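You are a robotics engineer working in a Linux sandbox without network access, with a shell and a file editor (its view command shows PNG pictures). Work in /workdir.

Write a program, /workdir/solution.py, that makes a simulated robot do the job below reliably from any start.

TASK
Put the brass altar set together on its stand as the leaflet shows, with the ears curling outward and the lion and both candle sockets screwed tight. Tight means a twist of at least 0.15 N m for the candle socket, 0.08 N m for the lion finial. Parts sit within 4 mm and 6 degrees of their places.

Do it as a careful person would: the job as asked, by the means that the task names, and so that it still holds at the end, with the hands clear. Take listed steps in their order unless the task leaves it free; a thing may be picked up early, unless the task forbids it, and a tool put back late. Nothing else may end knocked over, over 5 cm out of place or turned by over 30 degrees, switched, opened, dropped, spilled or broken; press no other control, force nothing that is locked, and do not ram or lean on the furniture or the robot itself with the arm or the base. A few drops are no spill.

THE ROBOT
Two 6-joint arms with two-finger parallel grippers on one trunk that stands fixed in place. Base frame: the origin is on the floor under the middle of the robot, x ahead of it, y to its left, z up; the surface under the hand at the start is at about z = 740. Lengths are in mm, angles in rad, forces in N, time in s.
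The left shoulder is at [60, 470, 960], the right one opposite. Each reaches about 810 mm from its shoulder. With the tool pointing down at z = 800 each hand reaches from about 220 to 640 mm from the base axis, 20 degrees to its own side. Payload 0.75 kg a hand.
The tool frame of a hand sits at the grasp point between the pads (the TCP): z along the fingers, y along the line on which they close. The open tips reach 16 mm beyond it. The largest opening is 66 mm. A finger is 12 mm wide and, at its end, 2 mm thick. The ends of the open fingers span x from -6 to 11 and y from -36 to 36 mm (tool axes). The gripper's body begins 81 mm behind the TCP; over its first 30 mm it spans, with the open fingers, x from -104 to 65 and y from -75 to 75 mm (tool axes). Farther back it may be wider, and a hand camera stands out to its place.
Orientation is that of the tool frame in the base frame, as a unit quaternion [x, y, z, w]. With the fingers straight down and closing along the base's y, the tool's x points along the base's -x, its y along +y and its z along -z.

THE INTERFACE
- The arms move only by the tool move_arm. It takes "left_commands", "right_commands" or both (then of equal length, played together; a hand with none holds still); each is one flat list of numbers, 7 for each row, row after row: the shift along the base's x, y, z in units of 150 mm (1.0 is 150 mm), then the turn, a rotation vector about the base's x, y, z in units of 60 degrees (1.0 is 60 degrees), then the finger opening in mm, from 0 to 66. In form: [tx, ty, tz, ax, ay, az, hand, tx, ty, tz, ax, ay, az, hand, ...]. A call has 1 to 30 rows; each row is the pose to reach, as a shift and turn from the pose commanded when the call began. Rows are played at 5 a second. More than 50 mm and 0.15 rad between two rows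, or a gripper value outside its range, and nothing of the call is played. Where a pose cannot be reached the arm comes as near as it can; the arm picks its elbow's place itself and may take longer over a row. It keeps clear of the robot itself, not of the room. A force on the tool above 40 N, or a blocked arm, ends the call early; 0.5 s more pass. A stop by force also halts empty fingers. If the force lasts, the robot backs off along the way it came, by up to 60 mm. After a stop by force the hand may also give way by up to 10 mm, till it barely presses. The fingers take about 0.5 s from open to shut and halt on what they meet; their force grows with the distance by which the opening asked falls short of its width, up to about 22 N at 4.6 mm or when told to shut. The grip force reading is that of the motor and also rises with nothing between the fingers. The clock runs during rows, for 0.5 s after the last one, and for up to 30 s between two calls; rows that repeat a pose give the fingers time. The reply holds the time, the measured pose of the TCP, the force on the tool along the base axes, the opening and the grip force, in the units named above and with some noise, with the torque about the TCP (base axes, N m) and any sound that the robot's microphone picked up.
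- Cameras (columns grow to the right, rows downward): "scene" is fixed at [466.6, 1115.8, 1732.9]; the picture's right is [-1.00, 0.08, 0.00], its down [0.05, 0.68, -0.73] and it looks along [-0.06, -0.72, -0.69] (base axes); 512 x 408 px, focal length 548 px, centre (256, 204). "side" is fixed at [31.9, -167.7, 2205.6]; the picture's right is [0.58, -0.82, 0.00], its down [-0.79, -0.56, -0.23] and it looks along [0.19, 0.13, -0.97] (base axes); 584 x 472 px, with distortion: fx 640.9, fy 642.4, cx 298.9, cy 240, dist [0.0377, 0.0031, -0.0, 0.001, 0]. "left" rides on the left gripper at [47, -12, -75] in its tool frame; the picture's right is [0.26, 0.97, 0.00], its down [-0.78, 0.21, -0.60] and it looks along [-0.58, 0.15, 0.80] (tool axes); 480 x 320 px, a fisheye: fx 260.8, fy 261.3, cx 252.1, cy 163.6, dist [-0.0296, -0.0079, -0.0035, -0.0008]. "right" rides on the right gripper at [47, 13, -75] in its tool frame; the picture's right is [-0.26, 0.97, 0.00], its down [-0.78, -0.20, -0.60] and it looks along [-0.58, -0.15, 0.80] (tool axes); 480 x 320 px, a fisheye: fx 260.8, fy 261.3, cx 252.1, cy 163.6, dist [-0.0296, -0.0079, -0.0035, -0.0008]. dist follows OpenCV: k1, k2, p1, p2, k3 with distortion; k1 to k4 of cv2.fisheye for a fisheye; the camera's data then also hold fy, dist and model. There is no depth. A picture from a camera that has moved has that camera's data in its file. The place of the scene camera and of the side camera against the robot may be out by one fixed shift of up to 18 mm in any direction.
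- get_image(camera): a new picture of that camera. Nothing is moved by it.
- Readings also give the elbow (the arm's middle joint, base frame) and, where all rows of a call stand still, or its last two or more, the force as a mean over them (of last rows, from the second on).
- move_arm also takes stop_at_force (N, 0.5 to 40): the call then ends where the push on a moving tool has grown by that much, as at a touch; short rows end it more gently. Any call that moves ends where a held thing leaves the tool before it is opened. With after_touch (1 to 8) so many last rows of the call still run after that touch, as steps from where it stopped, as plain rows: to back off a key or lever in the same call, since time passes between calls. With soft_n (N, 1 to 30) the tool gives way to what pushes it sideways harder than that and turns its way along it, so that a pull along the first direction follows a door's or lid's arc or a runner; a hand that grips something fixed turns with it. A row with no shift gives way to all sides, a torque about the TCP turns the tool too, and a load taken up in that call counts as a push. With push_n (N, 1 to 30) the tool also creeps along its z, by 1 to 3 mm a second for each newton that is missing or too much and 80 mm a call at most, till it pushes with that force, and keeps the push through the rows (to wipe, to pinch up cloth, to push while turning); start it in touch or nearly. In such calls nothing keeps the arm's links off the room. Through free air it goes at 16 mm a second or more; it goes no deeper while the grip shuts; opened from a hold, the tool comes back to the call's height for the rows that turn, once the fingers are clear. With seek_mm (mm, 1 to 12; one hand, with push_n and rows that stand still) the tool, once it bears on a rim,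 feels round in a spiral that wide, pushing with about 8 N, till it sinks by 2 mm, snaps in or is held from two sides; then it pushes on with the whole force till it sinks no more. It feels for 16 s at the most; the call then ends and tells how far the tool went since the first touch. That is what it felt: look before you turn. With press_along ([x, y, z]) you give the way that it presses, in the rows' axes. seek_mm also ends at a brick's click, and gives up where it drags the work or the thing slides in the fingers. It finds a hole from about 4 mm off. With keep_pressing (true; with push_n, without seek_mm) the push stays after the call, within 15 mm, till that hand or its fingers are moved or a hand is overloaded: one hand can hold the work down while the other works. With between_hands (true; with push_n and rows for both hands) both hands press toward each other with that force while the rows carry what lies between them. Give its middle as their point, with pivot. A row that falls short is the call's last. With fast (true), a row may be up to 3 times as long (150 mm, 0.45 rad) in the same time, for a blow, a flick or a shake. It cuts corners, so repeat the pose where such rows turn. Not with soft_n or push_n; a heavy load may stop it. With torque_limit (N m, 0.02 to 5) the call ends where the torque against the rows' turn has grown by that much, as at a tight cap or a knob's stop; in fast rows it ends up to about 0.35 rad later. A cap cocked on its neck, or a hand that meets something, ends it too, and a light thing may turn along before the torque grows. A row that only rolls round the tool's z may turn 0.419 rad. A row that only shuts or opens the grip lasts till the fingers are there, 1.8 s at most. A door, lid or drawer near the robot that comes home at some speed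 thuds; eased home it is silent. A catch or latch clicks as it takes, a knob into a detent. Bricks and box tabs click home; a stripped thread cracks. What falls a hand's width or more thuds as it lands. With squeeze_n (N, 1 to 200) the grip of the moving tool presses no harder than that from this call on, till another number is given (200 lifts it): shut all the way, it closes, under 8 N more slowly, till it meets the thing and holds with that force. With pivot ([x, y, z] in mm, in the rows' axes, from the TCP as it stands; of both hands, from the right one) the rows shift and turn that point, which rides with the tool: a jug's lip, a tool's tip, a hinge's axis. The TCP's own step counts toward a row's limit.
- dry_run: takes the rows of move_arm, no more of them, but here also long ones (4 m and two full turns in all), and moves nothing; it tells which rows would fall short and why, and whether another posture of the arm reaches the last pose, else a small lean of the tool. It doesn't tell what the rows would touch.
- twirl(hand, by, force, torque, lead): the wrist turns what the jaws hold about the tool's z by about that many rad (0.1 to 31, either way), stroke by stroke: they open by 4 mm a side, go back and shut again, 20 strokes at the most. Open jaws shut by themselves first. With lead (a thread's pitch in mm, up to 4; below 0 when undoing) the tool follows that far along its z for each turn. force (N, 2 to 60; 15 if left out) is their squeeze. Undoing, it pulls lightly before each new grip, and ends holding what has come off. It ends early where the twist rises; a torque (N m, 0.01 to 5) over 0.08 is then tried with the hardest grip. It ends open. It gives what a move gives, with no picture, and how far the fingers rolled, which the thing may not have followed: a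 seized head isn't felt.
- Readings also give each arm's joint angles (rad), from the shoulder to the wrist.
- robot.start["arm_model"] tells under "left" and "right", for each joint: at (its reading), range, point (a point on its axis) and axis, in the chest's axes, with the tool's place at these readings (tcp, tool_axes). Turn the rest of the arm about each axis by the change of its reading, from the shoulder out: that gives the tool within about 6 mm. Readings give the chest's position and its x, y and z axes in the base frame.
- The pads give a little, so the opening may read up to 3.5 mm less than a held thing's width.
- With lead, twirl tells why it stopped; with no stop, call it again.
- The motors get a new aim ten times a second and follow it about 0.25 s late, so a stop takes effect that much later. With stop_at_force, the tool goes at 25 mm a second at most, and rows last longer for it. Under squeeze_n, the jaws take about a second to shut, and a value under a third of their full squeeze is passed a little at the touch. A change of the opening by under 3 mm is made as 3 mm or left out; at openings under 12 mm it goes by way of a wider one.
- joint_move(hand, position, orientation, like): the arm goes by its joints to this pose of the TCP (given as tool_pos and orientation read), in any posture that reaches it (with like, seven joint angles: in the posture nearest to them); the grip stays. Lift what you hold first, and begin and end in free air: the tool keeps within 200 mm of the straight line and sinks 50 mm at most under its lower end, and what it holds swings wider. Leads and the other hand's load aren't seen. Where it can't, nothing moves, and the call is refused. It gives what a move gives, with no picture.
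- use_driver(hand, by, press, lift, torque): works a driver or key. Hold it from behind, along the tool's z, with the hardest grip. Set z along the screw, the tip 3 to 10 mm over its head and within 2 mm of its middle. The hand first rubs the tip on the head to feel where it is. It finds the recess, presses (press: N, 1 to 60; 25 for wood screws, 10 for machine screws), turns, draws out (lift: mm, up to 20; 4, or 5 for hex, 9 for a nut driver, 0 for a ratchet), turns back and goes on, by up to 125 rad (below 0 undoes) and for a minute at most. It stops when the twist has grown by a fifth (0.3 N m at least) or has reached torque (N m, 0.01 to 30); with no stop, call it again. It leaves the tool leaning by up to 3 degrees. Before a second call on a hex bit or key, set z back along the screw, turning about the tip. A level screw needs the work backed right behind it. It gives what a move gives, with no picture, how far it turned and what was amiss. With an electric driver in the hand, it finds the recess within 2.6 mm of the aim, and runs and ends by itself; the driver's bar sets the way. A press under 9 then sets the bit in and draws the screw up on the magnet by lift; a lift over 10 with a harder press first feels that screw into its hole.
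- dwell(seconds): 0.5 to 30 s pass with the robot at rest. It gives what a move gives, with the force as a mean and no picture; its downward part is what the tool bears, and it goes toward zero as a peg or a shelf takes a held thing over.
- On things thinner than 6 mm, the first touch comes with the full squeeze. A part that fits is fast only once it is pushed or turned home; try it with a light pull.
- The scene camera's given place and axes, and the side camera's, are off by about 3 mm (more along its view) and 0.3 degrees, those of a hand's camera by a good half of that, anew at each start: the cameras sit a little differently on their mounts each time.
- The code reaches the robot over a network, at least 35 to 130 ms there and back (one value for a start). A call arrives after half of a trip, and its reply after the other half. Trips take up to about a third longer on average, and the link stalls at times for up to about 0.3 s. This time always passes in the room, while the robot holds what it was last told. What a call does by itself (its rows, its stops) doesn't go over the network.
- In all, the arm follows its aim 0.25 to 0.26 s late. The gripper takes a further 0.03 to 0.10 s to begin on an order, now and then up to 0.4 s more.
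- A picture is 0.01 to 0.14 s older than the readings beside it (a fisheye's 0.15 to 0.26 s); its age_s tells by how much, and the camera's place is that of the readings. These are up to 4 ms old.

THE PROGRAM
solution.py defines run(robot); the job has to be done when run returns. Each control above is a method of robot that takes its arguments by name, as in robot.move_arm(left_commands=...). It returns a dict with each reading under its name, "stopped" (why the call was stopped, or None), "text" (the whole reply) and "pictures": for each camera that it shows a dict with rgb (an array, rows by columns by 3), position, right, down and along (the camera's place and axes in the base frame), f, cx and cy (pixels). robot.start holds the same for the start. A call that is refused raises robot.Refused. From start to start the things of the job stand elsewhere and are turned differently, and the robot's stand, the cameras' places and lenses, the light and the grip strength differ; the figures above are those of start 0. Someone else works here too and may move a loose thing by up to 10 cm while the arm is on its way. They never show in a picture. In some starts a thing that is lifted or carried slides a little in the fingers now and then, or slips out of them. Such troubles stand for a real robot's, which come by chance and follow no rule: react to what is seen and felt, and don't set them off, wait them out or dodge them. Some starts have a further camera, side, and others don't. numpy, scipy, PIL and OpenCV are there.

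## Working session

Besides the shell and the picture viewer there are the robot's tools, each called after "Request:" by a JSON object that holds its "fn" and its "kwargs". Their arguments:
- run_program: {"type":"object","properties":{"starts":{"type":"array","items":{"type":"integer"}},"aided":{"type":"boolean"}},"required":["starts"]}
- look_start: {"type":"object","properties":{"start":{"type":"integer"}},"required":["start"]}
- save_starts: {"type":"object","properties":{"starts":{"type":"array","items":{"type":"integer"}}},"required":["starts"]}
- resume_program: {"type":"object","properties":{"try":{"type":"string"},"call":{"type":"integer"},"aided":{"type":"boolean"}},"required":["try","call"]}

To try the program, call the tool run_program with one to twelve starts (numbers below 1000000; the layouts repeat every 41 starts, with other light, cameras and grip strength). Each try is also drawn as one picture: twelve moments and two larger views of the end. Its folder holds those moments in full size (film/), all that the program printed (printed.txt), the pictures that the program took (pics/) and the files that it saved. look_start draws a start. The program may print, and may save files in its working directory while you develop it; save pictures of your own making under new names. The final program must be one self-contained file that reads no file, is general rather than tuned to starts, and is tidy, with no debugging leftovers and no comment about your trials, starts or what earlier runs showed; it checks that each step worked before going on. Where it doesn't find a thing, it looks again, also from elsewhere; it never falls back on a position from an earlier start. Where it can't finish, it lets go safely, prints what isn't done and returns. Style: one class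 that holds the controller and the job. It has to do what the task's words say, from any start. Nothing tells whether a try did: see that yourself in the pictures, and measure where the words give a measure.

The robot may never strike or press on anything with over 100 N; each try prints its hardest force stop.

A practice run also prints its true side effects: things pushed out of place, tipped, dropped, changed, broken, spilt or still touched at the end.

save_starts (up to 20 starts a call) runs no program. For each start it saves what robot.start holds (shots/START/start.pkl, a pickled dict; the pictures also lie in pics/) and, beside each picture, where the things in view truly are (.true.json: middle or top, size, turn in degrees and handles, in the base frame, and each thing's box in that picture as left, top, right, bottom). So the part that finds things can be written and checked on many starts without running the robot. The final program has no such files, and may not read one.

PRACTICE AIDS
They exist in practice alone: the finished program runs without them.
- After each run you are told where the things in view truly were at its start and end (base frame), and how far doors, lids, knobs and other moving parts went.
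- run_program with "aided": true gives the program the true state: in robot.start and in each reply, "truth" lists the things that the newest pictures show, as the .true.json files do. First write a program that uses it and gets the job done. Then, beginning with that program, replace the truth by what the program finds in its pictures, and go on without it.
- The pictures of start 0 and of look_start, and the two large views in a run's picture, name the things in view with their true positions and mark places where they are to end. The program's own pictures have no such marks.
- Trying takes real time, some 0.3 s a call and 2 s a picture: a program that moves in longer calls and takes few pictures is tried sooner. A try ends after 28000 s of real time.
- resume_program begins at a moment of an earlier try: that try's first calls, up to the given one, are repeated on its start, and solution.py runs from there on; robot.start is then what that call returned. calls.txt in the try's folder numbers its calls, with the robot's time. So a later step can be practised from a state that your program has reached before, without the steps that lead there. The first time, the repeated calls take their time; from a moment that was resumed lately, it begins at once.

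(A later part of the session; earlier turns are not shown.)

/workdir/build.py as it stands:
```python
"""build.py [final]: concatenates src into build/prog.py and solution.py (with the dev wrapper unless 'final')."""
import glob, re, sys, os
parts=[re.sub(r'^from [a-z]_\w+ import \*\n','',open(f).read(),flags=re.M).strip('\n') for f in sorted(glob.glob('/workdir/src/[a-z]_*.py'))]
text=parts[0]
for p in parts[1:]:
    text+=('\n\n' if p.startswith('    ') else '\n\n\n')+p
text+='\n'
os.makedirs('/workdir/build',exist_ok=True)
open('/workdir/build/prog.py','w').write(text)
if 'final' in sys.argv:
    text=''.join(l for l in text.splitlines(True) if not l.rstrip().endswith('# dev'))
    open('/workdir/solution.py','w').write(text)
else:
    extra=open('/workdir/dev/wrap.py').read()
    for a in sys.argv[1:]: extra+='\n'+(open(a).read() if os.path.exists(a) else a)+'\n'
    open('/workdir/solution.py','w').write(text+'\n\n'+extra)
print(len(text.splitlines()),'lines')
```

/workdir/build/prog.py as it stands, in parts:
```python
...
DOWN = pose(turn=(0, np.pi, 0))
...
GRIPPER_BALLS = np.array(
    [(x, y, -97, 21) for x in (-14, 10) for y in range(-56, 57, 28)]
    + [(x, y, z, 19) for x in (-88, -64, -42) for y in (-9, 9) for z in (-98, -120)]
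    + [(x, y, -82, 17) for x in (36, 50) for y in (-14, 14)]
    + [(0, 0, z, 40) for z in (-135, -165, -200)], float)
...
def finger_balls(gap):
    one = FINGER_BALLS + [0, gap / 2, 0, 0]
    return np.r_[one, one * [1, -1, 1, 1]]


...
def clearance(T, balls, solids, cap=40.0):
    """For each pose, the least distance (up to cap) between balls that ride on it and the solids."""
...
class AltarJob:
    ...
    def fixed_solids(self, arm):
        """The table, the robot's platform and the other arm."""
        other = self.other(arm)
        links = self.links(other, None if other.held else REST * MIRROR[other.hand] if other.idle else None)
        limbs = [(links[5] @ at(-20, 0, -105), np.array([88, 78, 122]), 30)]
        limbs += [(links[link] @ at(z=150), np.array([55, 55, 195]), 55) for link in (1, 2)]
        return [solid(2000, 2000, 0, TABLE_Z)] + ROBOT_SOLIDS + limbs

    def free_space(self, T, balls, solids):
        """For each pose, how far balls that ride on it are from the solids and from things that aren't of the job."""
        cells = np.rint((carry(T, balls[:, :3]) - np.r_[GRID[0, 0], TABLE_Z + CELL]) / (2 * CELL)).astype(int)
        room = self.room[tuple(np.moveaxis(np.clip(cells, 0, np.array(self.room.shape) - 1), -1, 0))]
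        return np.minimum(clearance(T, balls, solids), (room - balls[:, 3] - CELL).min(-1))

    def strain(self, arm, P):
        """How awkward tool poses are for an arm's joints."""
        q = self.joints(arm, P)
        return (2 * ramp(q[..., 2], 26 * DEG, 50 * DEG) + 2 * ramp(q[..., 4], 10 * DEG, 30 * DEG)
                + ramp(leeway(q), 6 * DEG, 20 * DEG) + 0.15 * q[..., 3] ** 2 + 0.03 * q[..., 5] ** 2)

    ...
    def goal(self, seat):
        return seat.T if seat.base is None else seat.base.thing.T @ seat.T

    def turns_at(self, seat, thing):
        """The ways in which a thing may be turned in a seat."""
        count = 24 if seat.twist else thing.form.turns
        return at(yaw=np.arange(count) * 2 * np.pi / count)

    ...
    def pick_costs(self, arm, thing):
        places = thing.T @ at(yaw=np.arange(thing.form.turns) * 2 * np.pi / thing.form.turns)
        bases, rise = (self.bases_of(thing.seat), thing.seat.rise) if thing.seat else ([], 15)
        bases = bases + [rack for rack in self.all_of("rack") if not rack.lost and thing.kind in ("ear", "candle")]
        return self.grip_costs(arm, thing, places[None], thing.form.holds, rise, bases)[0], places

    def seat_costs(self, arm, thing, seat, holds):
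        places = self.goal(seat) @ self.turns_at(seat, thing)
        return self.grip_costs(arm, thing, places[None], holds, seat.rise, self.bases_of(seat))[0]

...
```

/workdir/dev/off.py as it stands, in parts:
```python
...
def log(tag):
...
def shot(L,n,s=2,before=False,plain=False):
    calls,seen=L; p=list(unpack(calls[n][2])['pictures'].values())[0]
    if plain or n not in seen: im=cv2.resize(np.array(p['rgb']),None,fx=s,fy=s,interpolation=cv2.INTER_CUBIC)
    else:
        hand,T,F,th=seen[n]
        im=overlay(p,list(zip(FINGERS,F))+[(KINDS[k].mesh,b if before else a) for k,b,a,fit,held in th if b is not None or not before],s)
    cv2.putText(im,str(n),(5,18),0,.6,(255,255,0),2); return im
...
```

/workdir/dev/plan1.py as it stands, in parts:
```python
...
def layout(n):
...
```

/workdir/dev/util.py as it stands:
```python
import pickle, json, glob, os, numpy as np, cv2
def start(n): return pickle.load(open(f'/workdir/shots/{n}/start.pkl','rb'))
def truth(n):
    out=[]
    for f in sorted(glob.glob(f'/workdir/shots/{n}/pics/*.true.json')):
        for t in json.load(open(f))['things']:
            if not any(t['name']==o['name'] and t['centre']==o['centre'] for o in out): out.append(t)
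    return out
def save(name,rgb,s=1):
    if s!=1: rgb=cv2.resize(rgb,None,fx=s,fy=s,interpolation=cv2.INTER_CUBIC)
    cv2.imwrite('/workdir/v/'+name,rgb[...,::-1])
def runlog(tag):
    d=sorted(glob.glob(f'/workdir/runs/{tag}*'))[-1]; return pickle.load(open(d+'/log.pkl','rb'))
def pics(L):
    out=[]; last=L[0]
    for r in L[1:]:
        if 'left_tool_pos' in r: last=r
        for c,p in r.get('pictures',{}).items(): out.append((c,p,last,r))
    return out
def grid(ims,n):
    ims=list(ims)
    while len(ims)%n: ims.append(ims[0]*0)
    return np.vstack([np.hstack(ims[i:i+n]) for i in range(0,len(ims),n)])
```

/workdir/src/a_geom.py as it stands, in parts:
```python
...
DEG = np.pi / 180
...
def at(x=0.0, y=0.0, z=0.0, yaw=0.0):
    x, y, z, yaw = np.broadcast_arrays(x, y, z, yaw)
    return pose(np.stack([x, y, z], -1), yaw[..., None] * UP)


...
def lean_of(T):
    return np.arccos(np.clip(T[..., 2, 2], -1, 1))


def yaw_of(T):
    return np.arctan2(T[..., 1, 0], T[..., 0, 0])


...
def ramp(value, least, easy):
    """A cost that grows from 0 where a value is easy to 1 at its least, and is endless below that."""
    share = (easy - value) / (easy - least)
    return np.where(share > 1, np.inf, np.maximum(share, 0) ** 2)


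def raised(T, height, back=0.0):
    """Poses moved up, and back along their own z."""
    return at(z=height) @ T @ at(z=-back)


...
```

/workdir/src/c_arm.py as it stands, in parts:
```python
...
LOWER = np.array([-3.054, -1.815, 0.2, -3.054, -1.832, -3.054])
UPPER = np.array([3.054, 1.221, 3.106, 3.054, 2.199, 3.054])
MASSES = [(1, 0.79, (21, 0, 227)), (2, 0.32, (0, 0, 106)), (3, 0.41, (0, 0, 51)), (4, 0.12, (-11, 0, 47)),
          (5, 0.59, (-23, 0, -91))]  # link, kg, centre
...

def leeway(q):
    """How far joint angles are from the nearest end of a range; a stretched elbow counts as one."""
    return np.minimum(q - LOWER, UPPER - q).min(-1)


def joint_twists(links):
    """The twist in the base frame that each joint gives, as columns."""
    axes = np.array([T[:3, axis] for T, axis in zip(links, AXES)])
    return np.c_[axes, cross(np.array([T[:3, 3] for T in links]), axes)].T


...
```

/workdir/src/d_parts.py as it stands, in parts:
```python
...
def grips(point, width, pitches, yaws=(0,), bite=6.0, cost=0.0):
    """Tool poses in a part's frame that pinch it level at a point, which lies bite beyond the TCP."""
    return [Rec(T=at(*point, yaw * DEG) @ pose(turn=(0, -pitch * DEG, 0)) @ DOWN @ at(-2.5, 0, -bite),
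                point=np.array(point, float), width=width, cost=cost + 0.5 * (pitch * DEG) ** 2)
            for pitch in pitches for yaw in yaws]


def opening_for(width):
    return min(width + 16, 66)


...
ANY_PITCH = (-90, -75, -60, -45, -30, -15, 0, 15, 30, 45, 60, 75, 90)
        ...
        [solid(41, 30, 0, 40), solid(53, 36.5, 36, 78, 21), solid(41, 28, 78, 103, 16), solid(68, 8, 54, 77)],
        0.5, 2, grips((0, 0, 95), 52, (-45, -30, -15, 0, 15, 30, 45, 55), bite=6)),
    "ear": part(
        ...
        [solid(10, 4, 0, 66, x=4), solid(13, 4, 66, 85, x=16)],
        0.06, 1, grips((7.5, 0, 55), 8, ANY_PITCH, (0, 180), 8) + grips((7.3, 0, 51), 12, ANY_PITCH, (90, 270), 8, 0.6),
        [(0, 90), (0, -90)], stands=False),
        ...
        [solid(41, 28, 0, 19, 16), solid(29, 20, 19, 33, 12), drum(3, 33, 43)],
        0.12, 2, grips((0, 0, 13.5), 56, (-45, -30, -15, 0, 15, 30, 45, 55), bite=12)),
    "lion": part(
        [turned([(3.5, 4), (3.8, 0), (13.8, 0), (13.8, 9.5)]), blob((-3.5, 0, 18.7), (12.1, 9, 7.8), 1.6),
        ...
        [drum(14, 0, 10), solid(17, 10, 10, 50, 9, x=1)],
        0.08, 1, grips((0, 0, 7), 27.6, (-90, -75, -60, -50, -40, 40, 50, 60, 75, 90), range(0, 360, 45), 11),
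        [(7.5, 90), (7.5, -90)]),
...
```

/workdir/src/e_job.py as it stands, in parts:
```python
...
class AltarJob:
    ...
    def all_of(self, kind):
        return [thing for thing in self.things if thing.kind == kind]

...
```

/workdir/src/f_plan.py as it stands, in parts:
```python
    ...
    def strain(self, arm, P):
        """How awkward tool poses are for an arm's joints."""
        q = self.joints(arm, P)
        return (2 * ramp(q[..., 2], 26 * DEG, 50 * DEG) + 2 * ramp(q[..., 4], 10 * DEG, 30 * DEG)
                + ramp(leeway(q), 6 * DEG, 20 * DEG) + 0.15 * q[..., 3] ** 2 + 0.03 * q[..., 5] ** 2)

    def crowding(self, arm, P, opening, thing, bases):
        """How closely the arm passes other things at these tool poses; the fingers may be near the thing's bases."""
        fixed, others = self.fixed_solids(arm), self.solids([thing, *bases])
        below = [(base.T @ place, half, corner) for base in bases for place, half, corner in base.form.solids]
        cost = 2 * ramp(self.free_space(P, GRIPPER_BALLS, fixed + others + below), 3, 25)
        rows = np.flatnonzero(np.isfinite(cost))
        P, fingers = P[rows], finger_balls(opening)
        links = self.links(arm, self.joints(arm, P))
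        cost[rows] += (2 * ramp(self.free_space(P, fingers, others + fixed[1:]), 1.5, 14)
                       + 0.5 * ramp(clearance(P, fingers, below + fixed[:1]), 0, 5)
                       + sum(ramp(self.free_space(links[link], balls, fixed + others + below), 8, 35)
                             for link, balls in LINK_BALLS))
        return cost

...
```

```bash
cd /workdir/dev; cat > t2.py <<'EOF'
from plan1 import *
def upto(n,kind,k=0):
    job=layout(n)
    for s in job.seats:
        if s.kind==kind:
            if k==0: return job,s
            k-=1
        t=next(t for t in job.all_of(s.kind) if not t.seat); t.T=job.goal(s); t.seat,s.thing,s.done=s,t,True
def why(job,arm,thing,places,rise,bases):
    for i,h in enumerate(thing.form.holds):
        P=places@h.T; st=np.max([job.strain(arm,raised(P,*s)) for s in ((0,0),(rise+20,0),(35,35))],0); k=st.argmin()
        if st[k]==np.inf: continue
        S=np.array([raised(P[k],*s) for s in ((0,0),(rise+20,0),(35,35),(17,17))]); out=''
        F=finger_balls(opening_for(h.width)); fx=job.fixed_solids(arm)
        groups=[(t.kind,[(t.T@p,hh,c) for p,hh,c in t.form.solids]) for t in job.things if t is not thing and not t.lost]+[('table',fx[:1]),('robot',fx[1:4]),('arm',fx[4:])]
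        for nm,b in (('body',GRIPPER_BALLS),('fing',F)):
            for g,so in groups:
                c=clearance(S,b,so).min()
                if c<6: out+=f' {nm}-{g}:{c:.0f}'
            c=job.free_space(S,b,[]).min()
            if c<6: out+=f' {nm}-room:{c:.0f}'
        print(f'  {arm.hand[0]} {i} p{lean_of(h.T@DOWN)/DEG:.0f} st {st[k]:.1f}{out}')
def show(n,kind,k=0,what='pe',which=0):
    job,seat=upto(n,kind,k); t=[t for t in job.all_of(kind) if not t.seat][which]
    print('==',n,kind,k,t.T[:3,3].round(),job.goal(seat)[:3,3].round())
    for arm in job.arms:
        if 'p' in what: print(' pick'); why(job,arm,t,job.pick_costs(arm,t)[1],15,[])
        if 'e' in what: print(' end'); why(job,arm,t,job.goal(seat)@job.turns_at(seat,t),seat.rise,[])
if __name__=='__main__':
    show(1,'lid'); show(1,'foot',1,'p'); show(1,'ear',0,'e');show(1,'ear',1,'e')
    print(sorted(round(min(t['centre'][0] for t in truth(n) if 'ear' in t['name'])) for n in range(41)))
    print(sorted(round(min(t['centre'][0] for t in truth(n) if 'altar candle' in t['name'])) for n in range(41)))
EOF
python t2.py
```

```text
== 1 lid 0 [ 710. -362.  740.] [558.  25. 861.]
 pick
 end
  l 0 p45 st 0.6 fing-burner:6
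  l 6 p45 st 0.7 body-ear:-3 fing-burner:5
  l 7 p55 st 0.4 body-ear:-4 fing-burner:5
 pick
 end
== 1 foot 1 [720. -70. 740.] [ 558. -113.  764.]
 pick
 pick
== 1 ear 0 [ 406. -293.  745.] [558. -34. 822.]
 end
 end
  r 0 p90 st 1.4 body-stand:-3
  r 2 p75 st 0.7
  r 4 p60 st 0.3
  r 6 p45 st 0.3
  r 19 p45 st 0.3
  r 21 p60 st 0.4
  r 23 p75 st 0.7
  r 25 p90 st 1.5
  r 27 p90 st 1.0 fing-burner:-1
  r 29 p75 st 0.5 fing-burner:1
  r 31 p60 st 0.3 fing-burner:4
  r 33 p45 st 0.2
  r 35 p30 st 1.4
  r 42 p30 st 1.9
  r 44 p45 st 0.1 fing-burner:6
  r 46 p60 st 0.3 fing-burner:4
  r 48 p75 st 0.6 fing-burner:2
  r 50 p90 st 1.1 fing-burner:-1
== 1 ear 1 [ 399. -349.  745.] [558.  84. 822.]
 end
  l 0 p90 st 1.0 body-stand:-3 body-foot:-20
  l 2 p75 st 0.4
  l 4 p60 st 0.3
  l 6 p45 st 0.2
  l 8 p30 st 0.3
  l 17 p30 st 0.4
  l 19 p45 st 0.2
  l 21 p60 st 0.3
  l 23 p75 st 0.5
  l 25 p90 st 1.1 body-foot:-18
  l 26 p90 st 0.7 fing-burner:-1
  l 28 p75 st 0.5 fing-burner:1
  l 30 p60 st 0.3 fing-burner:4
  l 32 p45 st 0.2
  l 34 p30 st 0.2
  l 43 p30 st 0.1
  l 45 p45 st 0.2 fing-burner:6
  l 47 p60 st 0.4 fing-burner:4
  l 49 p75 st 0.7 fing-burner:2
  l 51 p90 st 0.9 fing-burner:-1
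 end
[217, 221, 224, 225, 226, 226, 227, 230, 233, 237, 237, 239, 240, 245, 246, 246, 250, 253, 257, 265, 276, 277, 278, 286, 291, 292, 293, 302, 303, 308, 326, 328, 338, 339, 344, 353, 377, 391, 397, 403, 407]
[216, 220, 221, 222, 223, 223, 224, 225, 226, 227, 231, 232, 235, 244, 245, 245, 246, 251, 252, 259, 271, 273, 275, 278, 285, 291, 292, 294, 302, 304, 324, 325, 332, 334, 334, 345, 369, 382, 388, 391, 406]
```

```bash
cd /workdir; python - <<'EOF'
s=open('/workdir/src/f_plan.py').read()
old=s[s.index("        return (2 * ramp(q[..., 2]"):s.index("    def crowding(")]
s=s.replace(old,"""        ends = ramp(q - LOWER, *MARGINS[0]) + ramp(UPPER - q, *MARGINS[1])
        return 1.5 * ends.sum(-1) + 2 * ramp(q[..., 4], 7 * DEG, 28 * DEG) + 0.15 * q[..., 3] ** 2 + 0.03 * q[..., 5] ** 2

""")
open('/workdir/src/f_plan.py','w').write(s)
s=open('/workdir/src/c_arm.py').read()
s=s.replace("MASSES = [","""MARGINS = np.array([[(5, 5, 12, 5, 5, 5), (20, 20, 36, 25, 20, 25)],  # the least and the easy way to each range's ends
                    [(5, 0.8, 20, 5, 3, 5), (20, 7, 35, 25, 15, 25)]]) * DEG
MASSES = [""")
old=s[s.index("def leeway("):s.index("def joint_twists(")]
s=s.replace(old,"")
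open('/workdir/src/c_arm.py','w').write(s)
s=open('/workdir/src/d_parts.py').read()
s=s.replace("""grips((0, 0, 95), 52, (-45, -30, -15, 0, 15, 30, 45, 55), bite=6)),""","""grips((0, 0, 95), 52, (-55, -45, -30, -15, 0, 15, 30, 45, 55, 65), bite=6)
        + grips((37.5, 0, 95), 5, (-50, -35, -20, 0, 20, 35, 50), (90, 270), 9, 4.0)),""")
s=s.replace("grips((7.5, 0, 55), 8, ANY_PITCH, (0, 180), 8) +","grips((7.5, 0, 55), 8, ANY_PITCH, (0, 180), 8) + grips((10, 0, 69), 8, ANY_PITCH, (0, 180), 8, 0.7)\n        +")
s=s.replace("(-45, -30, -15, 0, 15, 30, 45, 55), bite=12)),","(-45, -30, -15, 0, 15, 30, 45, 55), bite=12)\n        + grips((0, 0, 40), 4, (-45, -30, 0, 30, 45, 60), range(0, 180, 20), 14, 2.0)),")
s=s.replace("grips((0, 0, 7), 27.6, (-90, -75, -60, -50, -40, 40, 50, 60, 75, 90), range(0, 360, 45), 11),","grips((0, 0, 6), 27.6, (-135, -110, -90, -75, -60, -50, -40, -32, 32, 40, 50, 60, 75, 90, 110, 135),\n                       (60, 75, 90, 105, 120, 240, 255, 270, 285, 300), 10),")
open('/workdir/src/d_parts.py','w').write(s)
EOF
python build.py; cd dev;  export OMP_NUM_THREADS=1; timeout 500 python plan1.py $(seq 0 20) > /tmp/o1 & timeout 500 python plan1.py $(seq 21 40) >/tmp/o2; wait; cat /tmp/o1 /tmp/o2
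```

```text
1400 lines
0  ear:l45/w8=2.7 lid:r30/w4=2.5 lio:l-135/w28=inf 5s
1  bur:l-55/w52=inf ear:l-90/w8=inf lid:r60/w4=3.4 foo:r60/w6=3.4 can*:r-30/w16=4.1 4s
2  lio:l-135/w28=inf 5s
3  lid:r45/w4=2.9 lio:r-60/w28=2.3 4s
4  lio:l-135/w28=inf 5s
5  bur:l35/w5=4.5 ear:r60/w8=4.5 lid:r-30/w4=6.0 5s
6  ear:l30/w8=2.7 lid:r-45/w4=3.7 4s
7  lio:l-60/w28=3.6 5s
8  ear:l-90/w8=inf soc:r45/w26=2.1 4s
9  ear:l-90/w8=inf lio:l-135/w28=inf 4s
10  lid:r45/w4=2.7 lio:l-135/w28=inf 5s
11  lio:l-135/w28=inf cat*:r15/w23=3.7 soc:l-90/w26=inf 4s
12  4s
13  bur:l35/w5=4.5 ear:r45/w8=2.6 lio:l-60/w28=2.4 5s
14  5s
15  bur:l20/w5=4.3 ear:l60/w8=3.8 ear:l-90/w8=inf lid:r60/w4=3.8 lio:l-135/w28=inf foo:r60/w6=2.7 4s
16  ear:r30/w8=2.5 lio:l-135/w28=inf 5s
17  ear:l-90/w8=inf lid:r-45/w4=3.1 lio:l-135/w28=inf soc:l-90/w26=inf can*:r-15/w16=3.3 5s
18  bur:l-50/w5=5.9 ear:r60/w8=4.2 soc:l45/w26=2.6 can:r75/w16=3.1 4s
19  5s
20  ear:l-90/w8=inf lio:l-135/w28=inf bal:l-90/w41=inf can*:r15/w16=3.2 5s
21  5s
22  ear:r60/w8=4.7 lid:r30/w4=2.6 lio:l-135/w28=inf can*:r15/w16=3.6 5s
23  bur:l35/w5=4.6 lio:l-135/w28=inf 5s
24  4s
25  lio:l-60/w28=2.3 4s
26  ear:l-90/w8=inf lid:r-45/w4=3.2 4s
27  ear:r60/w8=4.7 lid:r30/w4=2.4 lio:l-60/w28=3.1 soc:l-90/w26=inf 4s
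28  ear:l-90/w8=inf lid*:r15/w56=3.6 lio:l-60/w28=2.7 soc:l-90/w26=inf 5s
29  4s
30  bur:l20/w5=4.2 ear:l-90/w8=inf lid:r-45/w4=3.9 sle:l15/w23=2.6 4s
31  ear:r60/w8=4.5 lio:r-60/w28=3.3 soc:l-90/w26=inf can:r75/w16=3.0 4s
32  ear:l45/w8=3.8 lio:r-60/w28=3.9 4s
33  ear:r45/w8=2.9 lio:r-60/w28=2.3 can:r75/w16=2.8 4s
34  ear:r60/w8=4.4 lio:l-135/w28=inf can:l60/w16=2.0 5s
35  ear:r-60/w8=2.4 lid*:r30/w4=7.5 lid:l30/w4=2.4 lio:l-60/w28=2.9 5s
36  ear:r60/w8=6.2 lid:r-30/w56=2.3 lio:l-135/w28=inf 5s
37  ear:l-90/w8=inf can*:r0/w16=2.9 5s
38  bur:l20/w5=4.2 lid:r-45/w4=3.2 lio:l-135/w28=inf sle:l-90/w23=inf 5s
39  ear:l-90/w8=inf lid:r30/w4=2.6 lio:l-60/w28=2.3 4s
40  bur:l20/w5=4.2 ear:l60/w8=3.7 ear:l-90/w8=inf lid:l45/w4=3.0 lio:l-60/w28=2.5 4s
```

```bash
cd /workdir/dev; cat > t3.py <<'EOF'
from t2 import *
def name(h):
    yaw=np.round(np.arctan2(-h.T[0,1],h.T[1,1])/DEG)%360; p=np.arcsin(np.clip((at(yaw=-yaw*DEG)@h.T)[0,2],-1,1))/DEG
    return f'{yaw:.0f}/{p:.0f}'+('h' if h.point[2]>60 else '')
for n in (1,8,9,15,17,20,26,28,30,37,39,40):
    job,seat=upto(n,'ear',0); E=job.all_of('ear'); H=E[0].form.holds
    f=lambda c:' '.join(f'{name(H[i])}' for i in np.argsort(c)[:7] if c[i]<99)+f' ({c.min():.1f})'
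    print('==',n,E[0].T[:2,3].round(),round(yaw_of(E[0].T)/DEG),[job.goal(s)[:2,3].round() for s in job.seats[1:3]])
    for arm in job.arms:
        c=np.min([job.pick_costs(arm,e)[0].min(1) for e in E],0)
        if c.min()<99: print(' ',arm.hand[0],'pick',f(c))
        for k in (1,2):
            c=job.seat_costs(arm,E[0],job.seats[k],H).min(1)
            if c.min()<99 and (k==2 or n==1): print(' ',arm.hand[0],'end',k,f(c))
EOF
python t3.py
```

```text
== 1 [ 406. -293.] -98 [array([558., -34.]), array([558.,  84.])]
  l end 2 270/30 270/45 90/-30 90/-45 180/45h 180/45 0/-45h (0.2)
  r pick 90/-15 90/0 180/-15 180/-15h 180/0 180/0h 180/-30h (0.0)
  r end 1 90/45 180/45 270/-45 180/45h 0/-45 0/-45h 0/-60h (0.3)
== 8 [ 365. -190.] -101 [array([500., -37.]), array([500.,  81.])]
  l end 2 270/30 270/15 180/30h 180/30 180/15 180/15h 0/-30h (0.1)
  r pick 180/-15h 180/0 180/0h 180/-15 90/-15 90/0 180/15h (0.0)
  r end 2 0/60h 180/-60h (1.3)
== 9 [ 276. -136.] -86 [array([571.,  81.]), array([557., 199.])]
  l pick 0/30h 0/30 180/-30 180/-30h 0/45h 180/-45h 180/-45 (0.1)
  l end 2 270/15 270/30 180/15h 180/15 180/30h 180/30 0/-30h (0.1)
  r pick 180/-15 180/-15h 180/0 180/0h 90/-15 90/0 180/15h (0.0)
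== 15 [ 396. -159.] -94 [array([565.,  41.]), array([565., 159.])]
  l pick 0/60h 0/60 180/-60h 0/75h 180/-60 (1.4)
  l end 2 270/30 270/15 180/30h 180/30 270/45 90/-30 0/-30h (0.1)
  r pick 180/0h 180/0 180/-15h 90/0 180/-15 180/15h 180/15 (0.0)
== 17 [ 237. -286.] -76 [array([510.,  -5.]), array([500., 113.])]
  l end 2 180/15h 270/15 180/15 180/30h 270/30 180/30 0/-30h (0.1)
  r pick 90/-15 90/-30 90/0 90/-45 180/-15 180/-15h 180/0 (0.0)
== 20 [ 433. -330.] -117 [array([515.,  -9.]), array([515., 109.])]
  l end 2 270/30 270/15 180/15h 180/30h 180/15 180/30 0/-30h (0.1)
  r pick 180/-15 180/-15h 180/0 180/0h 90/-15 90/0 180/-30h (0.0)
== 26 [ 275. -227.] -98 [array([406., 213.]), array([412.,  95.])]
  l pick 180/-60h 0/60h (1.8)
  l end 2 0/15h 0/15 90/15 0/0h 0/0 90/0 0/30h (0.0)
  r pick 180/-15 180/-15h 180/0 180/0h 180/-30 180/-30h 90/-15 (0.0)
  r end 2 180/45h 180/45 0/-45h 0/-45 90/60 0/-60h 180/60h (0.2)
== 28 [ 389. -134.] -101 [array([511., 129.]), array([513., 247.])]
  l pick 180/-45h 0/45h 180/-45 0/60h 0/60 0/45 0/75h (0.6)
  l end 2 270/15 270/0 180/0h 180/0 270/30 180/15h 180/15 (0.0)
  r pick 180/0h 180/0 180/-15h 180/-15 180/15h 180/15 90/0 (0.0)
== 30 [ 337. -225.] -86 [array([515.,  41.]), array([515., 159.])]
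  l end 2 270/15 270/30 180/15h 180/15 180/30h 180/30 270/0 (0.0)
  r pick 90/-15 90/0 180/-15 180/-15h 180/0 180/0h 180/-30h (0.0)
== 37 [ 309. -294.] -106 [array([477.,  15.]), array([473., 133.])]
  l end 2 270/15 180/15h 180/15 180/0h 270/0 180/0 270/30 (0.0)
  r pick 180/-15 180/-15h 180/0 180/0h 180/-30 180/-30h 90/-15 (0.0)
== 39 [ 230. -216.] -93 [array([461., 115.]), array([479.,  -1.])]
  l pick 0/45h 180/-45h 0/45 180/-45 0/60h (0.4)
  l end 2 0/30h 0/30 0/45h 0/45 180/-45h 180/-30 180/-30h (0.2)
  r pick 180/-15h 180/0h 180/-30h 90/-15 90/0 90/-30 90/-45 (0.0)
  r end 2 90/30 90/45 180/30 180/45h 270/-30 270/-45 180/45 (0.2)
== 40 [ 407. -159.] -90 [array([511., 115.]), array([505., 233.])]
  l pick 180/-60h 0/60h 0/60 0/75h 180/-60 0/75 (1.2)
  l end 2 270/0 270/15 180/0h 180/0 180/15h 180/15 270/30 (0.0)
  r pick 180/0h 90/0 180/-15h 180/0 180/-15 90/15 180/15h (0.0)
```

```bash
cd /workdir/dev; cat > t3.py <<'EOF'
from t2 import *
def name(h):
    yaw=np.round(np.arctan2(-h.T[0,1],h.T[1,1])/DEG)%360; M=at(yaw=-yaw*DEG)@h.T; p=np.arctan2(M[0,2],-M[2,2])/DEG
    return f'{yaw:.0f}/{p:.0f}@{h.point[2]:.0f}'
def info(n,kind,top=4):
    job,seat=upto(n,kind,0); E=job.all_of(kind); H=E[0].form.holds; S=[s for s in job.seats if s.kind==kind]
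    f=lambda c:' '.join(f'{name(H[i])}' for i in np.argsort(c)[:top] if c[i]<99)+f' ({c.min():.1f})'
    print('==',n,kind)
    for e in E: print('  pick',e.T[:2,3].round(),round(np.arctan2(*e.T[1::-1,2 if lean_of(e.T)>1 else 0])/DEG),' | '.join(f(job.pick_costs(arm,e)[0].min(1)) for arm in job.arms))
    for s in S: print('  end',job.goal(s)[:2,3].round(),' | '.join(f(job.seat_costs(arm,E[0],s,H).min(1)) for arm in job.arms))
if __name__=='__main__':
    for n in (0,2,4,9,10,11): info(n,'lion')
    for n in (11,17,27,28,31): info(n,'socket')
    info(20,'baluster'); info(38,'sleeve'); info(1,'burner')
EOF
python t3.py
```

```text
== 0 lion
  pick [627. 197.] -89 285/110@6 105/-110@6 105/-135@6 90/-135@6 (0.3) |  (inf)
  end [383. 108.] 75/-32@6 240/-32@6 300/-32@6 60/-32@6 (0.4) | 255/-40@6 300/-40@6 105/-40@6 60/-40@6 (0.5)
== 2 lion
  pick [487. -55.] -34  (inf) |  (inf)
  end [406.  88.] 240/-32@6 300/-32@6 105/-32@6 75/-32@6 (0.4) | 75/-40@6 285/-40@6 270/-40@6 90/-40@6 (0.5)
== 4 lion
  pick [570.  37.] -87 285/135@6 (2.8) |  (inf)
  end [399.  15.] 300/32@6 75/32@6 285/32@6 240/32@6 (0.4) | 255/32@6 285/32@6 120/32@6 60/32@6 (0.3)
== 9 lion
  pick [755. 221.] 66  (inf) |  (inf)
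  end [564. 140.] 60/-40@6 120/-40@6 285/-40@6 255/-40@6 (0.4) |  (inf)
== 10 lion
  pick [629. 205.] -94 105/-110@6 285/110@6 105/-135@6 285/135@6 (0.3) |  (inf)
  end [426. 115.] 75/-32@6 240/-32@6 300/-32@6 60/-32@6 (0.4) | 75/-50@6 285/-50@6 255/-50@6 90/-50@6 (0.7)
== 11 lion
  pick [815. 276.] -99  (inf) |  (inf)
  end [569. 294.] 105/-32@6 300/-32@6 60/-32@6 255/-32@6 (0.3) |  (inf)
== 11 socket
  pick [447.  45.] 8 0/15@19 0/0@19 0/30@19 0/-15@19 (0.1) | 0/30@19 0/-30@19 0/45@19 0/-45@19 (0.1)
  pick [716. 156.] 16  (inf) |  (inf)
  end [576. 156.] 0/30@19 0/45@19 0/-45@19 0/-30@19 (0.0) |  (inf)
  end [562. 432.] 0/0@19 0/15@19 0/30@19 0/-15@19 (0.0) |  (inf)
== 17 socket
  pick [395. 320.] -156 0/0@19 0/-15@19 0/-30@19 0/15@19 (0.0) |  (inf)
  pick [748. 140.] 17  (inf) |  (inf)
  end [493. 192.] 0/15@19 0/30@19 0/0@19 0/-15@19 (0.0) | 0/75@19 0/-75@19 0/-90@19 0/90@19 (3.0)
  end [517. -84.] 0/60@19 0/-60@19 0/-75@19 0/75@19 (0.3) | 0/30@19 0/45@19 0/-30@19 0/-45@19 (0.0)
== 27 socket
  pick [563. 118.] 82  (inf) |  (inf)
  pick [556. 292.] -62 0/15@19 0/0@19 0/-15@19 0/-30@19 (0.1) |  (inf)
  end [465. 188.] 0/0@19 0/15@19 0/30@19 0/-15@19 (0.0) | 0/75@19 0/-75@19 0/-90@19 0/90@19 (2.0)
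  end [465. -88.] 0/45@19 0/60@19 0/-45@19 0/-60@19 (0.1) | 0/30@19 0/15@19 0/45@19 0/-30@19 (0.0)
== 28 socket
  pick [412. 107.] 35 0/-15@19 0/30@19 0/-30@19 0/45@19 (0.2) | 0/45@19 0/30@19 0/-30@19 0/-45@19 (0.3)
  pick [724. 148.] 162  (inf) |  (inf)
  end [514. 326.] 0/0@19 0/15@19 0/30@19 0/-15@19 (0.0) |  (inf)
  end [510.  50.] 0/30@19 0/45@19 0/-45@19 0/-30@19 (0.0) | 0/45@19 0/-45@19 0/60@19 0/-60@19 (0.1)
== 31 socket
  pick [536. 275.] -12 0/-15@19 0/15@19 0/-30@19 0/30@19 (0.1) |  (inf)
  pick [604. 124.] 169  (inf) |  (inf)
  end [490. 169.] 0/15@19 0/30@19 0/-15@19 0/-30@19 (0.0) | 0/60@19 0/-75@19 0/75@19 0/90@19 (1.8)
  end [ 486. -107.] 0/60@19 0/-60@19 0/-75@19 0/75@19 (0.3) | 0/30@19 0/15@19 0/45@19 0/-30@19 (0.0)
== 20 baluster
  pick [710. 120.] 179  (inf) |  (inf)
  pick [ 376. -502.] 179  (inf) | 0/-15@41 0/0@41 0/-30@41 0/0@20 (0.0)
  end [515. 188.] 0/45@41 0/30@41 0/-60@20 0/-60@41 (0.3) |  (inf)
  end [515. -88.] 0/75@41 0/-75@41 0/-60@41 0/60@41 (0.9) | 0/45@41 0/30@41 0/-60@41 0/-60@20 (0.2)
== 38 sleeve
  pick [226. 131.] -75 0/-30@24 0/15@24 0/30@24 0/-15@24 (0.1) | 0/-30@24 0/30@24 0/45@24 0/-45@24 (0.3)
  pick [574.  47.] 14  (inf) |  (inf)
  end [462. 253.] 0/0@24 0/15@24 0/30@24 0/-15@24 (0.0) |  (inf)
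  end [434. -21.] 0/30@24 0/45@24 0/-45@24 0/-30@24 (0.0) | 0/30@24 0/15@24 0/45@24 0/-30@24 (0.0)
== 1 burner
  pick [716. 132.] 19  (inf) |  (inf)
  end [558.  25.] 270/35@95 90/-35@95 270/50@95 90/-50@95 (0.2) | 90/50@95 270/-50@95 0/65@95 0/-55@95 (0.3)
```

```bash
cd /workdir/dev; cat > t4.py <<'EOF'
from t2 import *
show(38,'sleeve',0,'p',1); show(20,'baluster',0,'p',0); show(1,'burner',0,'p'); show(27,'socket',0,'p',0); show(11,'socket',0,'p',1)
job,_=upto(2,'lion'); t=job.all_of('lion')[0]; t.form.holds=t.form.holds[::5]; why(job,job.arms[1],t,t.T[None],15,[])
EOF
python t4.py
```

```text
== 38 sleeve 0 [574.  47. 740.] [462. 253. 876.]
 pick
  l 0 p90 st 3.3 body-stand:-49 body-burner:-54 body-ear:-2 body-lid:-2 body-table:-85 fing-stand:-22 fing-burner:-15 fing-table:-2
  l 1 p75 st 0.8 body-stand:-33 body-burner:-56 body-ear:-21 body-lid:-20 body-foot:-7 body-catcher:-4 body-table:-55 fing-stand:-7 fing-burner:-17 fing-ear:3
  l 2 p60 st 0.4 body-stand:-31 body-burner:-40 body-ear:-37 body-lid:-26 body-lion:-1 body-foot:-6 body-baluster:-15 body-catcher:-23 body-table:-20 fing-burner:-10 fing-lid:-4 fing-catcher:1
  l 3 p45 st 0.2 body-stand:-15 body-burner:-21 body-ear:-35 body-lid:-24 body-lion:-10 body-catcher:-19 fing-lid:6
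  l 4 p30 st 0.2 body-burner:-32 body-ear:-8 body-lid:-26 body-lion:-14 body-catcher:4
  l 8 p30 st 0.0 body-burner:-1 body-lid:-1 body-lion:5 body-room:1
  l 9 p45 st 0.2 body-burner:-18 body-ear:-32 body-lid:-17 body-lion:-9 body-catcher:-14
  l 10 p60 st 0.4 body-stand:-20 body-burner:-38 body-ear:-40 body-lid:-24 body-lion:-8 body-foot:-3 body-baluster:-8 body-catcher:-22 fing-stand:4 fing-burner:-9 fing-lid:-3 fing-catcher:-0
  l 11 p75 st 1.0 body-stand:-32 body-burner:-57 body-ear:-24 body-lid:-25 body-lion:-14 body-foot:-6 body-catcher:-11 body-table:-16 fing-stand:-4 fing-burner:-16 fing-ear:3
 pick
  r 2 p60 st 1.6 body-stand:-31 body-burner:-14 body-ear:-17 body-lid:2 body-foot:-35 body-baluster:-42 body-catcher:-41 body-table:-20 fing-stand:1
  r 9 p45 st 1.5 body-ear:1 body-foot:5 body-catcher:-14
  r 10 p60 st 1.6 body-stand:-20 body-burner:-16 body-ear:-17 body-lid:1 body-foot:-34 body-baluster:-38 body-catcher:-42 fing-stand:-2
== 20 baluster 0 [710. 120. 740.] [515. 188. 804.]
 pick
  l 14 p75 st 2.3 body-stand:-28 body-burner:-6 body-ear:3 body-foot:-31 body-socket:-0 body-table:-37
  l 15 p60 st 1.3 body-stand:2 body-socket:-14 body-table:-2
  l 23 p60 st 1.3 body-socket:-3
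  l 24 p75 st 2.3 body-stand:5 body-burner:-4 body-ear:1 body-foot:-31 body-table:2
 pick
== 1 burner 0 [716. 132. 740.] [558.  25. 764.]
 pick
 pick
== 27 socket 0 [563. 118. 740.] [465. 188. 916.]
 pick
  l 0 p90 st 1.3 body-stand:-47 body-foot:-27 body-baluster:-18 body-catcher:-7 body-table:-90 fing-stand:-24 fing-foot:-18 fing-baluster:-10 fing-table:-6
  l 1 p75 st 0.5 body-stand:-33 body-burner:-36 body-ear:-23 body-lid:-17 body-foot:-26 body-baluster:-13 body-catcher:1 body-table:-60 fing-stand:-22 fing-burner:-31 fing-foot:-4
  l 2 p60 st 0.3 body-stand:-34 body-burner:-54 body-ear:-1 body-ear:-20 body-lid:-43 body-lion:-6 body-catcher:-12 body-table:-25 fing-stand:-11 fing-burner:-18 fing-ear:-13 fing-lid:-5
  l 3 p45 st 0.2 body-catcher:-7 body-socket:-1 fing-stand:5
  l 4 p30 st 0.1 body-catcher:-12
  l 5 p15 st 0.2 body-catcher:-14 fing-stand:6
  l 7 p15 st 0.0 body-burner:-5 body-lid:-5 body-catcher:-11
  l 8 p30 st 0.0 body-burner:-20 body-ear:-19 body-lid:-19 body-foot:-10 body-baluster:-5 body-catcher:-16 body-sleeve:-11 fing-burner:-3 fing-catcher:3
  l 9 p45 st 0.2 body-catcher:-8 fing-stand:6
  l 10 p60 st 0.4 body-stand:-25 body-burner:-49 body-ear:1 body-ear:-24 body-lid:-47 body-lion:-16 body-catcher:-14 fing-stand:-9 fing-burner:-19 fing-ear:-14 fing-lid:-7
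  l 11 p75 st 0.7 body-stand:-30 body-burner:-40 body-ear:-24 body-lid:-15 body-foot:-20 body-baluster:-14 body-catcher:-8 body-table:-20 fing-stand:-25 fing-burner:-30 fing-foot:-3
  l 12 p90 st 2.0 body-stand:-33 body-foot:-25 body-baluster:-27 body-catcher:-6 body-socket:-5 body-table:-46 fing-stand:-27 fing-foot:-19 fing-baluster:-4 fing-table:-10
 pick
== 11 socket 0 [716. 156. 740.] [576. 156. 916.]
 pick
  l 2 p60 st 1.7 body-stand:-30 body-burner:-46 body-ear:-4 body-lid:-47 body-lion:-44 body-foot:-1 body-baluster:-1 body-catcher:-17 body-table:-25 fing-stand:4 fing-catcher:3
  l 3 p45 st 1.8 body-stand:-19 body-burner:4 body-ear:-26 body-foot:-25 body-baluster:-15 body-catcher:-37 body-sleeve:-19 fing-catcher:-3
  l 9 p45 st 1.4 body-stand:2 body-ear:-29 body-lid:-0 body-foot:-3 body-baluster:-1 body-catcher:-21 body-sleeve:-13 fing-catcher:-3
  l 10 p60 st 1.7 body-stand:-16 body-burner:-42 body-ear:-4 body-lid:-44 body-lion:-46 body-foot:5 body-baluster:-0 body-catcher:-20 fing-stand:3 fing-catcher:3
 pick
```

Request:
{"fn": "run_program", "kwargs": {"starts": [12,19], "aided": true}}

```text
start 12: the program ran to its end; ended at 115 s after 61 calls; force stops 0; side effects: none; picture: runs/012_start12/film.png
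truly, at the start (base frame, mm): altar stand middle [417.0, 99.0, 755.0], turned -90.0 degrees; candlestick foot middle [287.0, 523.0, 822.0], turned -54.0 degrees; brass baluster middle [426.0, 590.0, 763.0], turned -10.0 degrees; wax catcher middle [430.0, 377.0, 753.0], turned -128.0 degrees; brass sleeve middle [453.0, 510.0, 760.0], turned 143.0 degrees; altar candle middle [275.0, -111.0, 781.0], turned -89.0 degrees; candlestick foot middle [484.0, -191.0, 822.0], turned 3.0 degrees; brass baluster middle [465.0, -278.0, 763.0], turned -18.0 degrees; wax catcher middle [329.0, -422.0, 753.0], turned -137.0 degrees; brass sleeve middle [279.0, 326.0, 760.0], turned -47.0 degrees; altar candle middle [278.0, -271.0, 781.0], turned -89.0 degrees; brass incense burner middle [598.0, 382.0, 791.0], turned 141.0 degrees; burner ear middle [276.0, -170.0, 787.0], turned -89.0 degrees; burner ear middle [277.0, -226.0, 787.0], turned -89.0 degrees; burner lid middle [379.0, -153.0, 761.0], turned -84.0 degrees; candle socket middle [270.0, 223.0, 756.0], turned 35.0 degrees
truly, at the end (base frame, mm): altar stand middle [417.0, 99.0, 755.0], turned -90.0 degrees; candlestick foot middle [287.0, 523.0, 822.0], turned -54.0 degrees; brass baluster middle [426.0, 590.0, 763.0], turned -10.0 degrees; wax catcher middle [430.0, 377.0, 753.0], turned -128.0 degrees; brass sleeve middle [453.0, 510.0, 760.0], turned 143.0 degrees; altar candle middle [275.0, -111.0, 781.0], turned -89.0 degrees; candlestick foot middle [484.0, -191.0, 822.0], turned 3.0 degrees; brass baluster middle [465.0, -278.0, 763.0], turned -18.0 degrees; wax catcher middle [329.0, -422.0, 753.0], turned -137.0 degrees; brass sleeve middle [279.0, 326.0, 760.0], turned -47.0 degrees; altar candle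 middle [278.0, -271.0, 781.0], turned -89.0 degrees; brass incense burner middle [418.0, 100.0, 815.0], turned 90.0 degrees; burner ear middle [276.0, -170.0, 787.0], turned -89.0 degrees; burner ear middle [277.0, -226.0, 787.0], turned -89.0 degrees; burner lid middle [379.0, -153.0, 761.0], turned -84.0 degrees; candle socket middle [270.0, 223.0, 756.0], turned 35.0 degrees
stand True
== 38 t=61 cpu=19 burner
[38] leg left cost 0.08 pitch 15.0 hold 5 
[38] travel spare -0.8042137907700493
[41] pick 35 fit 0.8835650623885918 off [ 1.22 -0.06  0.51  0.78 -1.63 -1.11]
[44] pick 0 fit 0.8178575384956244 off [ 0.56 -0.4  -0.31  1.34 -1.27  0.07]
[47] gap 56.3 of 52 force 31.6 moved [ 0.01  0.06  0.15 -1.34  0.51 -1.8 ]
[49] held fit 0.7764479202085459 in hand [ 0.42  0.    0.5  -0.64  0.42 -2.02] gap 55.9
[51] above fit 0.7070422535211268 off [ 0.99 -0.89 -0.45  3.72  3.08 23.76] F [-0.7  0.8 -3.8] gap 55.9
[55] hover fit 0.6773618538324421 off [ 0.49 -0.11 -0.29  0.17  0.87 10.13] F [ 5.2 -4.8 -8.5] gap 55.9
[55] settled fit 0.6773618538324421 off [ 0.49 -0.11 -0.29  0.17  0.87 10.13] F [ 5.2 -4.8 -8.5] gap 55.9
[56] entered fit 0.6773618538324421 off [ 0.12 -0.02 -0.06 -0.04  0.2   1.48] F [0.6 1.6 6.1] gap 55.9
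[57] down fit 0.6773618538324421 off [ 0.09  0.   -0.05 -0.13  0.07  1.45] F [-0.2  1.6  7.5] gap 55.9
== 57 t=111 cpu=20 placed
[58] seen fit 0.6741421568627451 off [ 0.12  0.03 -0.04 -0.1   0.04  1.48] F [-0.2  1.6  7.5] gap 55.9
[61] left fit 0.8302790346907993 off [ 0.53  0.02 -0.15  1.68  0.17  1.44] F [ 0.6  0.1 -3.1] gap 65.7
== 61 t=115 cpu=21 ear
Traceback (most recent call last):
  File "solution.py", line 1478, in run
    job.work()
    ~~~~~~~~^^
  File "solution.py", line 1391, in work
    leg = self.next_leg([seat for seat in self.seats if seat.kind == kind and not seat.done])
  File "solution.py", line 1382, in next_leg
    t, s = min(pairs, key=lambda pair: legs[pair[0]][pair[1]].cost)
           ~~~^^^^^^^^^^^^^^^^^^^^^^^^^^^^^^^^^^^^^^^^^^^^^^^^^^^^^
ValueError: min() iterable argument is empty

== 61 t=115 cpu=21 end
wall 132 in calls 111

start 19: the program ran to its end; ended at 203 s after 111 calls; force stops 0; side effects: lu ear1 is still touched; lu ear1 does not stay where it was left; picture: runs/012_start19/film.png
truly, at the start (base frame, mm): altar stand middle [415.0, 50.0, 755.0], turned -90.0 degrees; candlestick foot middle [588.0, 35.0, 822.0], turned -6.0 degrees; brass baluster middle [244.0, 511.0, 763.0], turned 40.0 degrees; wax catcher middle [266.0, 247.0, 753.0], turned -87.0 degrees; brass sleeve middle [342.0, 394.0, 760.0], turned 4.0 degrees; altar candle middle [227.0, -97.0, 781.0], turned -84.0 degrees; candlestick foot middle [562.0, -184.0, 822.0], turned 34.0 degrees; brass baluster middle [445.0, -203.0, 763.0], turned 152.0 degrees; wax catcher middle [325.0, -368.0, 753.0], turned 56.0 degrees; brass sleeve middle [317.0, -89.0, 760.0], turned -97.0 degrees; altar candle middle [244.0, -256.0, 781.0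], turned -84.0 degrees; brass incense burner middle [562.0, 279.0, 791.0], turned -70.0 degrees; burner ear middle [233.0, -156.0, 787.0], turned -84.0 degrees; burner ear middle [239.0, -212.0, 787.0], turned -84.0 degrees; burner lid middle [471.0, -411.0, 761.0], turned 87.0 degrees; candle socket middle [295.0, 354.0, 756.0], turned 174.0 degrees
truly, at the end (base frame, mm): altar stand middle [415.0, 50.0, 755.0], turned -90.0 degrees; candlestick foot middle [588.0, 35.0, 822.0], turned -6.0 degrees; brass baluster middle [244.0, 511.0, 763.0], turned 40.0 degrees; wax catcher middle [266.0, 247.0, 753.0], turned -87.0 degrees; brass sleeve middle [342.0, 394.0, 760.0], turned 4.0 degrees; altar candle middle [228.0, -90.0, 781.0], turned -84.0 degrees; candlestick foot middle [562.0, -184.0, 822.0], turned 34.0 degrees; brass baluster middle [445.0, -203.0, 763.0], turned 152.0 degrees; wax catcher middle [325.0, -368.0, 753.0], turned 56.0 degrees; brass sleeve middle [317.0, -89.0, 760.0], turned -97.0 degrees; altar candle middle [245.0, -249.0, 781.0], turned -84.0 degrees; brass incense burner middle [416.0, 49.0, 815.0], turned -90.0 degrees; burner ear middle [416.0, 121.0, 865.0], turned 89.0 degrees; burner ear middle [413.0, -20.0, 864.0], turned -95.0 degrees; burner lid middle [471.0, -411.0, 761.0], turned 87.0 degrees; candle socket middle [295.0, 354.0, 756.0], turned 174.0 degrees
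it 0.6291253580083719 off [ 0.29 -0.35 -0.02 -1.13  0.65  1.36] F [-7.   7.8 -0.2] gap 55.6
[64] left fit 0.8085595776772248 off [ 0.88  0.06  0.03 -0.1   0.44  1.29] F [ 0.8 -0.2 -2.8] gap 65.6
== 64 t=121 cpu=20 ear
[64] leg left cost 1.73 pitch 15.0 hold 14 
[66] pick 35 fit 0.834297108673978 off [ 0.48 -1.04  1.42 -5.3  -4.77 -2.55]
[69] pick 0 fit 0.8060075093867336 off [ 0.1   0.16 -0.12  2.43  0.76  2.96]
[72] gap 7.3 of 8 force 30.7 moved [-0.28 -0.49  0.06 -1.12 -0.32  1.66]
[74] held fit 0.7770588235294116 in hand [-0.75  0.95  1.05  0.95 -0.77  5.3 ] gap 7.3
[77] above fit 0.5216318785578749 off [-1.78 -1.6   0.4   2.27 -2.18 39.13] F [-4.2  5.  -1.1] gap 7.3
[81] hover fit 0.5034446210916799 off [-0.65  0.3  -0.04 -1.23 -0.23 23.94] F [-2.6  2.7 -1. ] gap 7.3
[84] settled fit 0.5034446210916799 off [-0.16 -0.32 -0.16  0.34  0.16 22.83] F [-3.8  4.7 -0.2] gap 7.3
[85] entered fit 0.5034446210916799 off [-0.59 -0.19  0.65  0.89  0.77 10.34] F [ 1.8 -2.7  1.5] gap 7.3
[86] down fit 0.5034446210916799 off [-0.57 -0.07  0.18  0.59  0.35  4.2 ] F [-0.6 -1.  10.8] gap 7.3
== 86 t=159 cpu=21 placed
[87] seen fit 0.4784705882352943 off [-0.43 -0.02  0.44  0.39  0.43  4.22] F [-0.6 -1.  10.8] gap 7.3
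[90] left fit 0.8902564102564101 off [ 0.73 -0.3   0.74 -0.48  0.8   2.28] F [-6.9  8.4 -1.4] gap 24.3
== 90 t=163 cpu=21 ear
[90] leg right cost 1.39 pitch 30.0 hold 8 
[93] pick 35 fit 0.6583452893352463 off [-0.55 -2.25 -0.26 -2.46 -2.69 -3.72]
[96] pick 0 fit 0.7379346405228758 off [-0.32 -1.99 -0.7  -2.9  -3.76 -4.48]
[99] gap 7.0 of 8 force 29.7 moved [ 0.11  0.27  0.04 -0.67  0.02  0.05]
[101] held fit 0.0024509803921568623 in hand [ 2.25  0.41  1.67 -2.53  1.7  -0.85] gap 7.0
[103] above fit 0.0024649859943977575 off [-1.46 -1.85  0.67 -1.3  -7.88 31.97] F [-7.9 -6.6 -0.5] gap 7.0
[107] hover fit 0.005147058823529412 off [-0.03  0.11  0.43 -4.98 -2.69 30.72] F [-1.   1.5 12.2] gap 7.3
[110] settled fit 0.005147058823529412 off [ 0.22  0.67  0.12 -4.57 -0.69 30.29] F [-4.1 -1.6 11. ] gap 7.8
[111] entered fit 0.005147058823529412 off [ 0.91  1.4  -1.36  0.97 11.41 25.3 ] F [ 0.3 -1.8 16.8] gap 10.0
Traceback (most recent call last):
  File "solution.py", line 1478, in run
    job.work()
    ~~~~~~~~^^
  File "solution.py", line 1396, in work
    self.place(leg.arm, leg.seat)
    ~~~~~~~~~~^^^^^^^^^^^^^^^^^^^
  File "solution.py", line 1349, in place
    raise RuntimeError("blocked")
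RuntimeError: blocked

== 111 t=203 cpu=22 end
wall 241 in calls 220
```

```bash
cd /workdir/dev; cat > sh.py <<'EOF'
from off import *
L=log(sys.argv[1]); args=sys.argv[2:]; s=1; cols=4; kw={}
ns=[]
for a in args:
    if a.startswith('s='): s=float(a[2:])
    elif a.startswith('c='): cols=int(a[2:])
    elif a in('plain','before'): kw[a]=True
    elif '-' in a: lo,hi=map(int,a.split('-')); ns+=[n for n in L[0] if lo<=n<=hi and L[0][n][0]=='get_image']
    else: ns.append(int(a))
save('a.png',grid([shot(L,n,s,**kw) for n in ns],cols))
EOF
python sh.py 012_start19 64-111 s=1.3 c=3; head -20 ../runs/012_start19/printed.txt
```

```text
stand True
== 38 t=62 cpu=18 burner
[38] leg left cost 0.13 pitch 15.0 hold 5 
[41] pick 35 fit 0.8426426426426427 off [ 1.5   0.01 -0.41  1.84 -3.83 -3.75]
[44] pick 0 fit 0.6746015365210412 off [ 0.36  0.   -0.37  0.86 -0.79  0.97]
[47] gap 55.6 of 52 force 29.7 moved [-0.22  0.04  0.28 -0.95  0.05 -2.25]
[49] held fit 0.5988830975428147 in hand [ 0.65  0.05 -0.09  0.07  1.04 -2.45] gap 55.6
[51] above fit 0.32650221378874134 off [ 0.26  1.92 -0.5  -2.75 -0.23 22.68] F [-0.1 -0.8 -3.1] gap 55.6
[55] hover fit 0.5963514519731943 off [ 0.25  3.67  0.34 -7.17 -0.58 13.07] F [-0.5  1.6 -9.9] gap 55.6
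[58] settled fit 0.5963514519731943 off [ 0.05 -0.02 -0.02 -0.02  0.9   8.94] F [ 5.1 -6.8 -6.8] gap 55.6
[59] entered fit 0.5963514519731943 off [ 0.08  0.36 -0.5  -1.19  1.99  1.06] F [0.6 0.2 4. ] gap 55.6
[60] down fit 0.5963514519731943 off [ 0.09  0.56 -0.1  -2.53  0.27  1.32] F [-7.   7.8 -0.2] gap 55.6
== 60 t=116 cpu=20 placed
[61] seen fit 0.6291253580083719 off [ 0.29 -0.35 -0.02 -1.13  0.65  1.36] F [-7.   7.8 -0.2] gap 55.6
[64] left fit 0.8085595776772248 off [ 0.88  0.06  0.03 -0.1   0.44  1.29] F [ 0.8 -0.2 -2.8] gap 65.6
== 64 t=121 cpu=20 ear
[64] leg left cost 1.73 pitch 15.0 hold 14 
[66] pick 35 fit 0.834297108673978 off [ 0.48 -1.04  1.42 -5.3  -4.77 -2.55]
[69] pick 0 fit 0.8060075093867336 off [ 0.1   0.16 -0.12  2.43  0.76  2.96]
[72] gap 7.3 of 8 force 30.7 moved [-0.28 -0.49  0.06 -1.12 -0.32  1.66]
```

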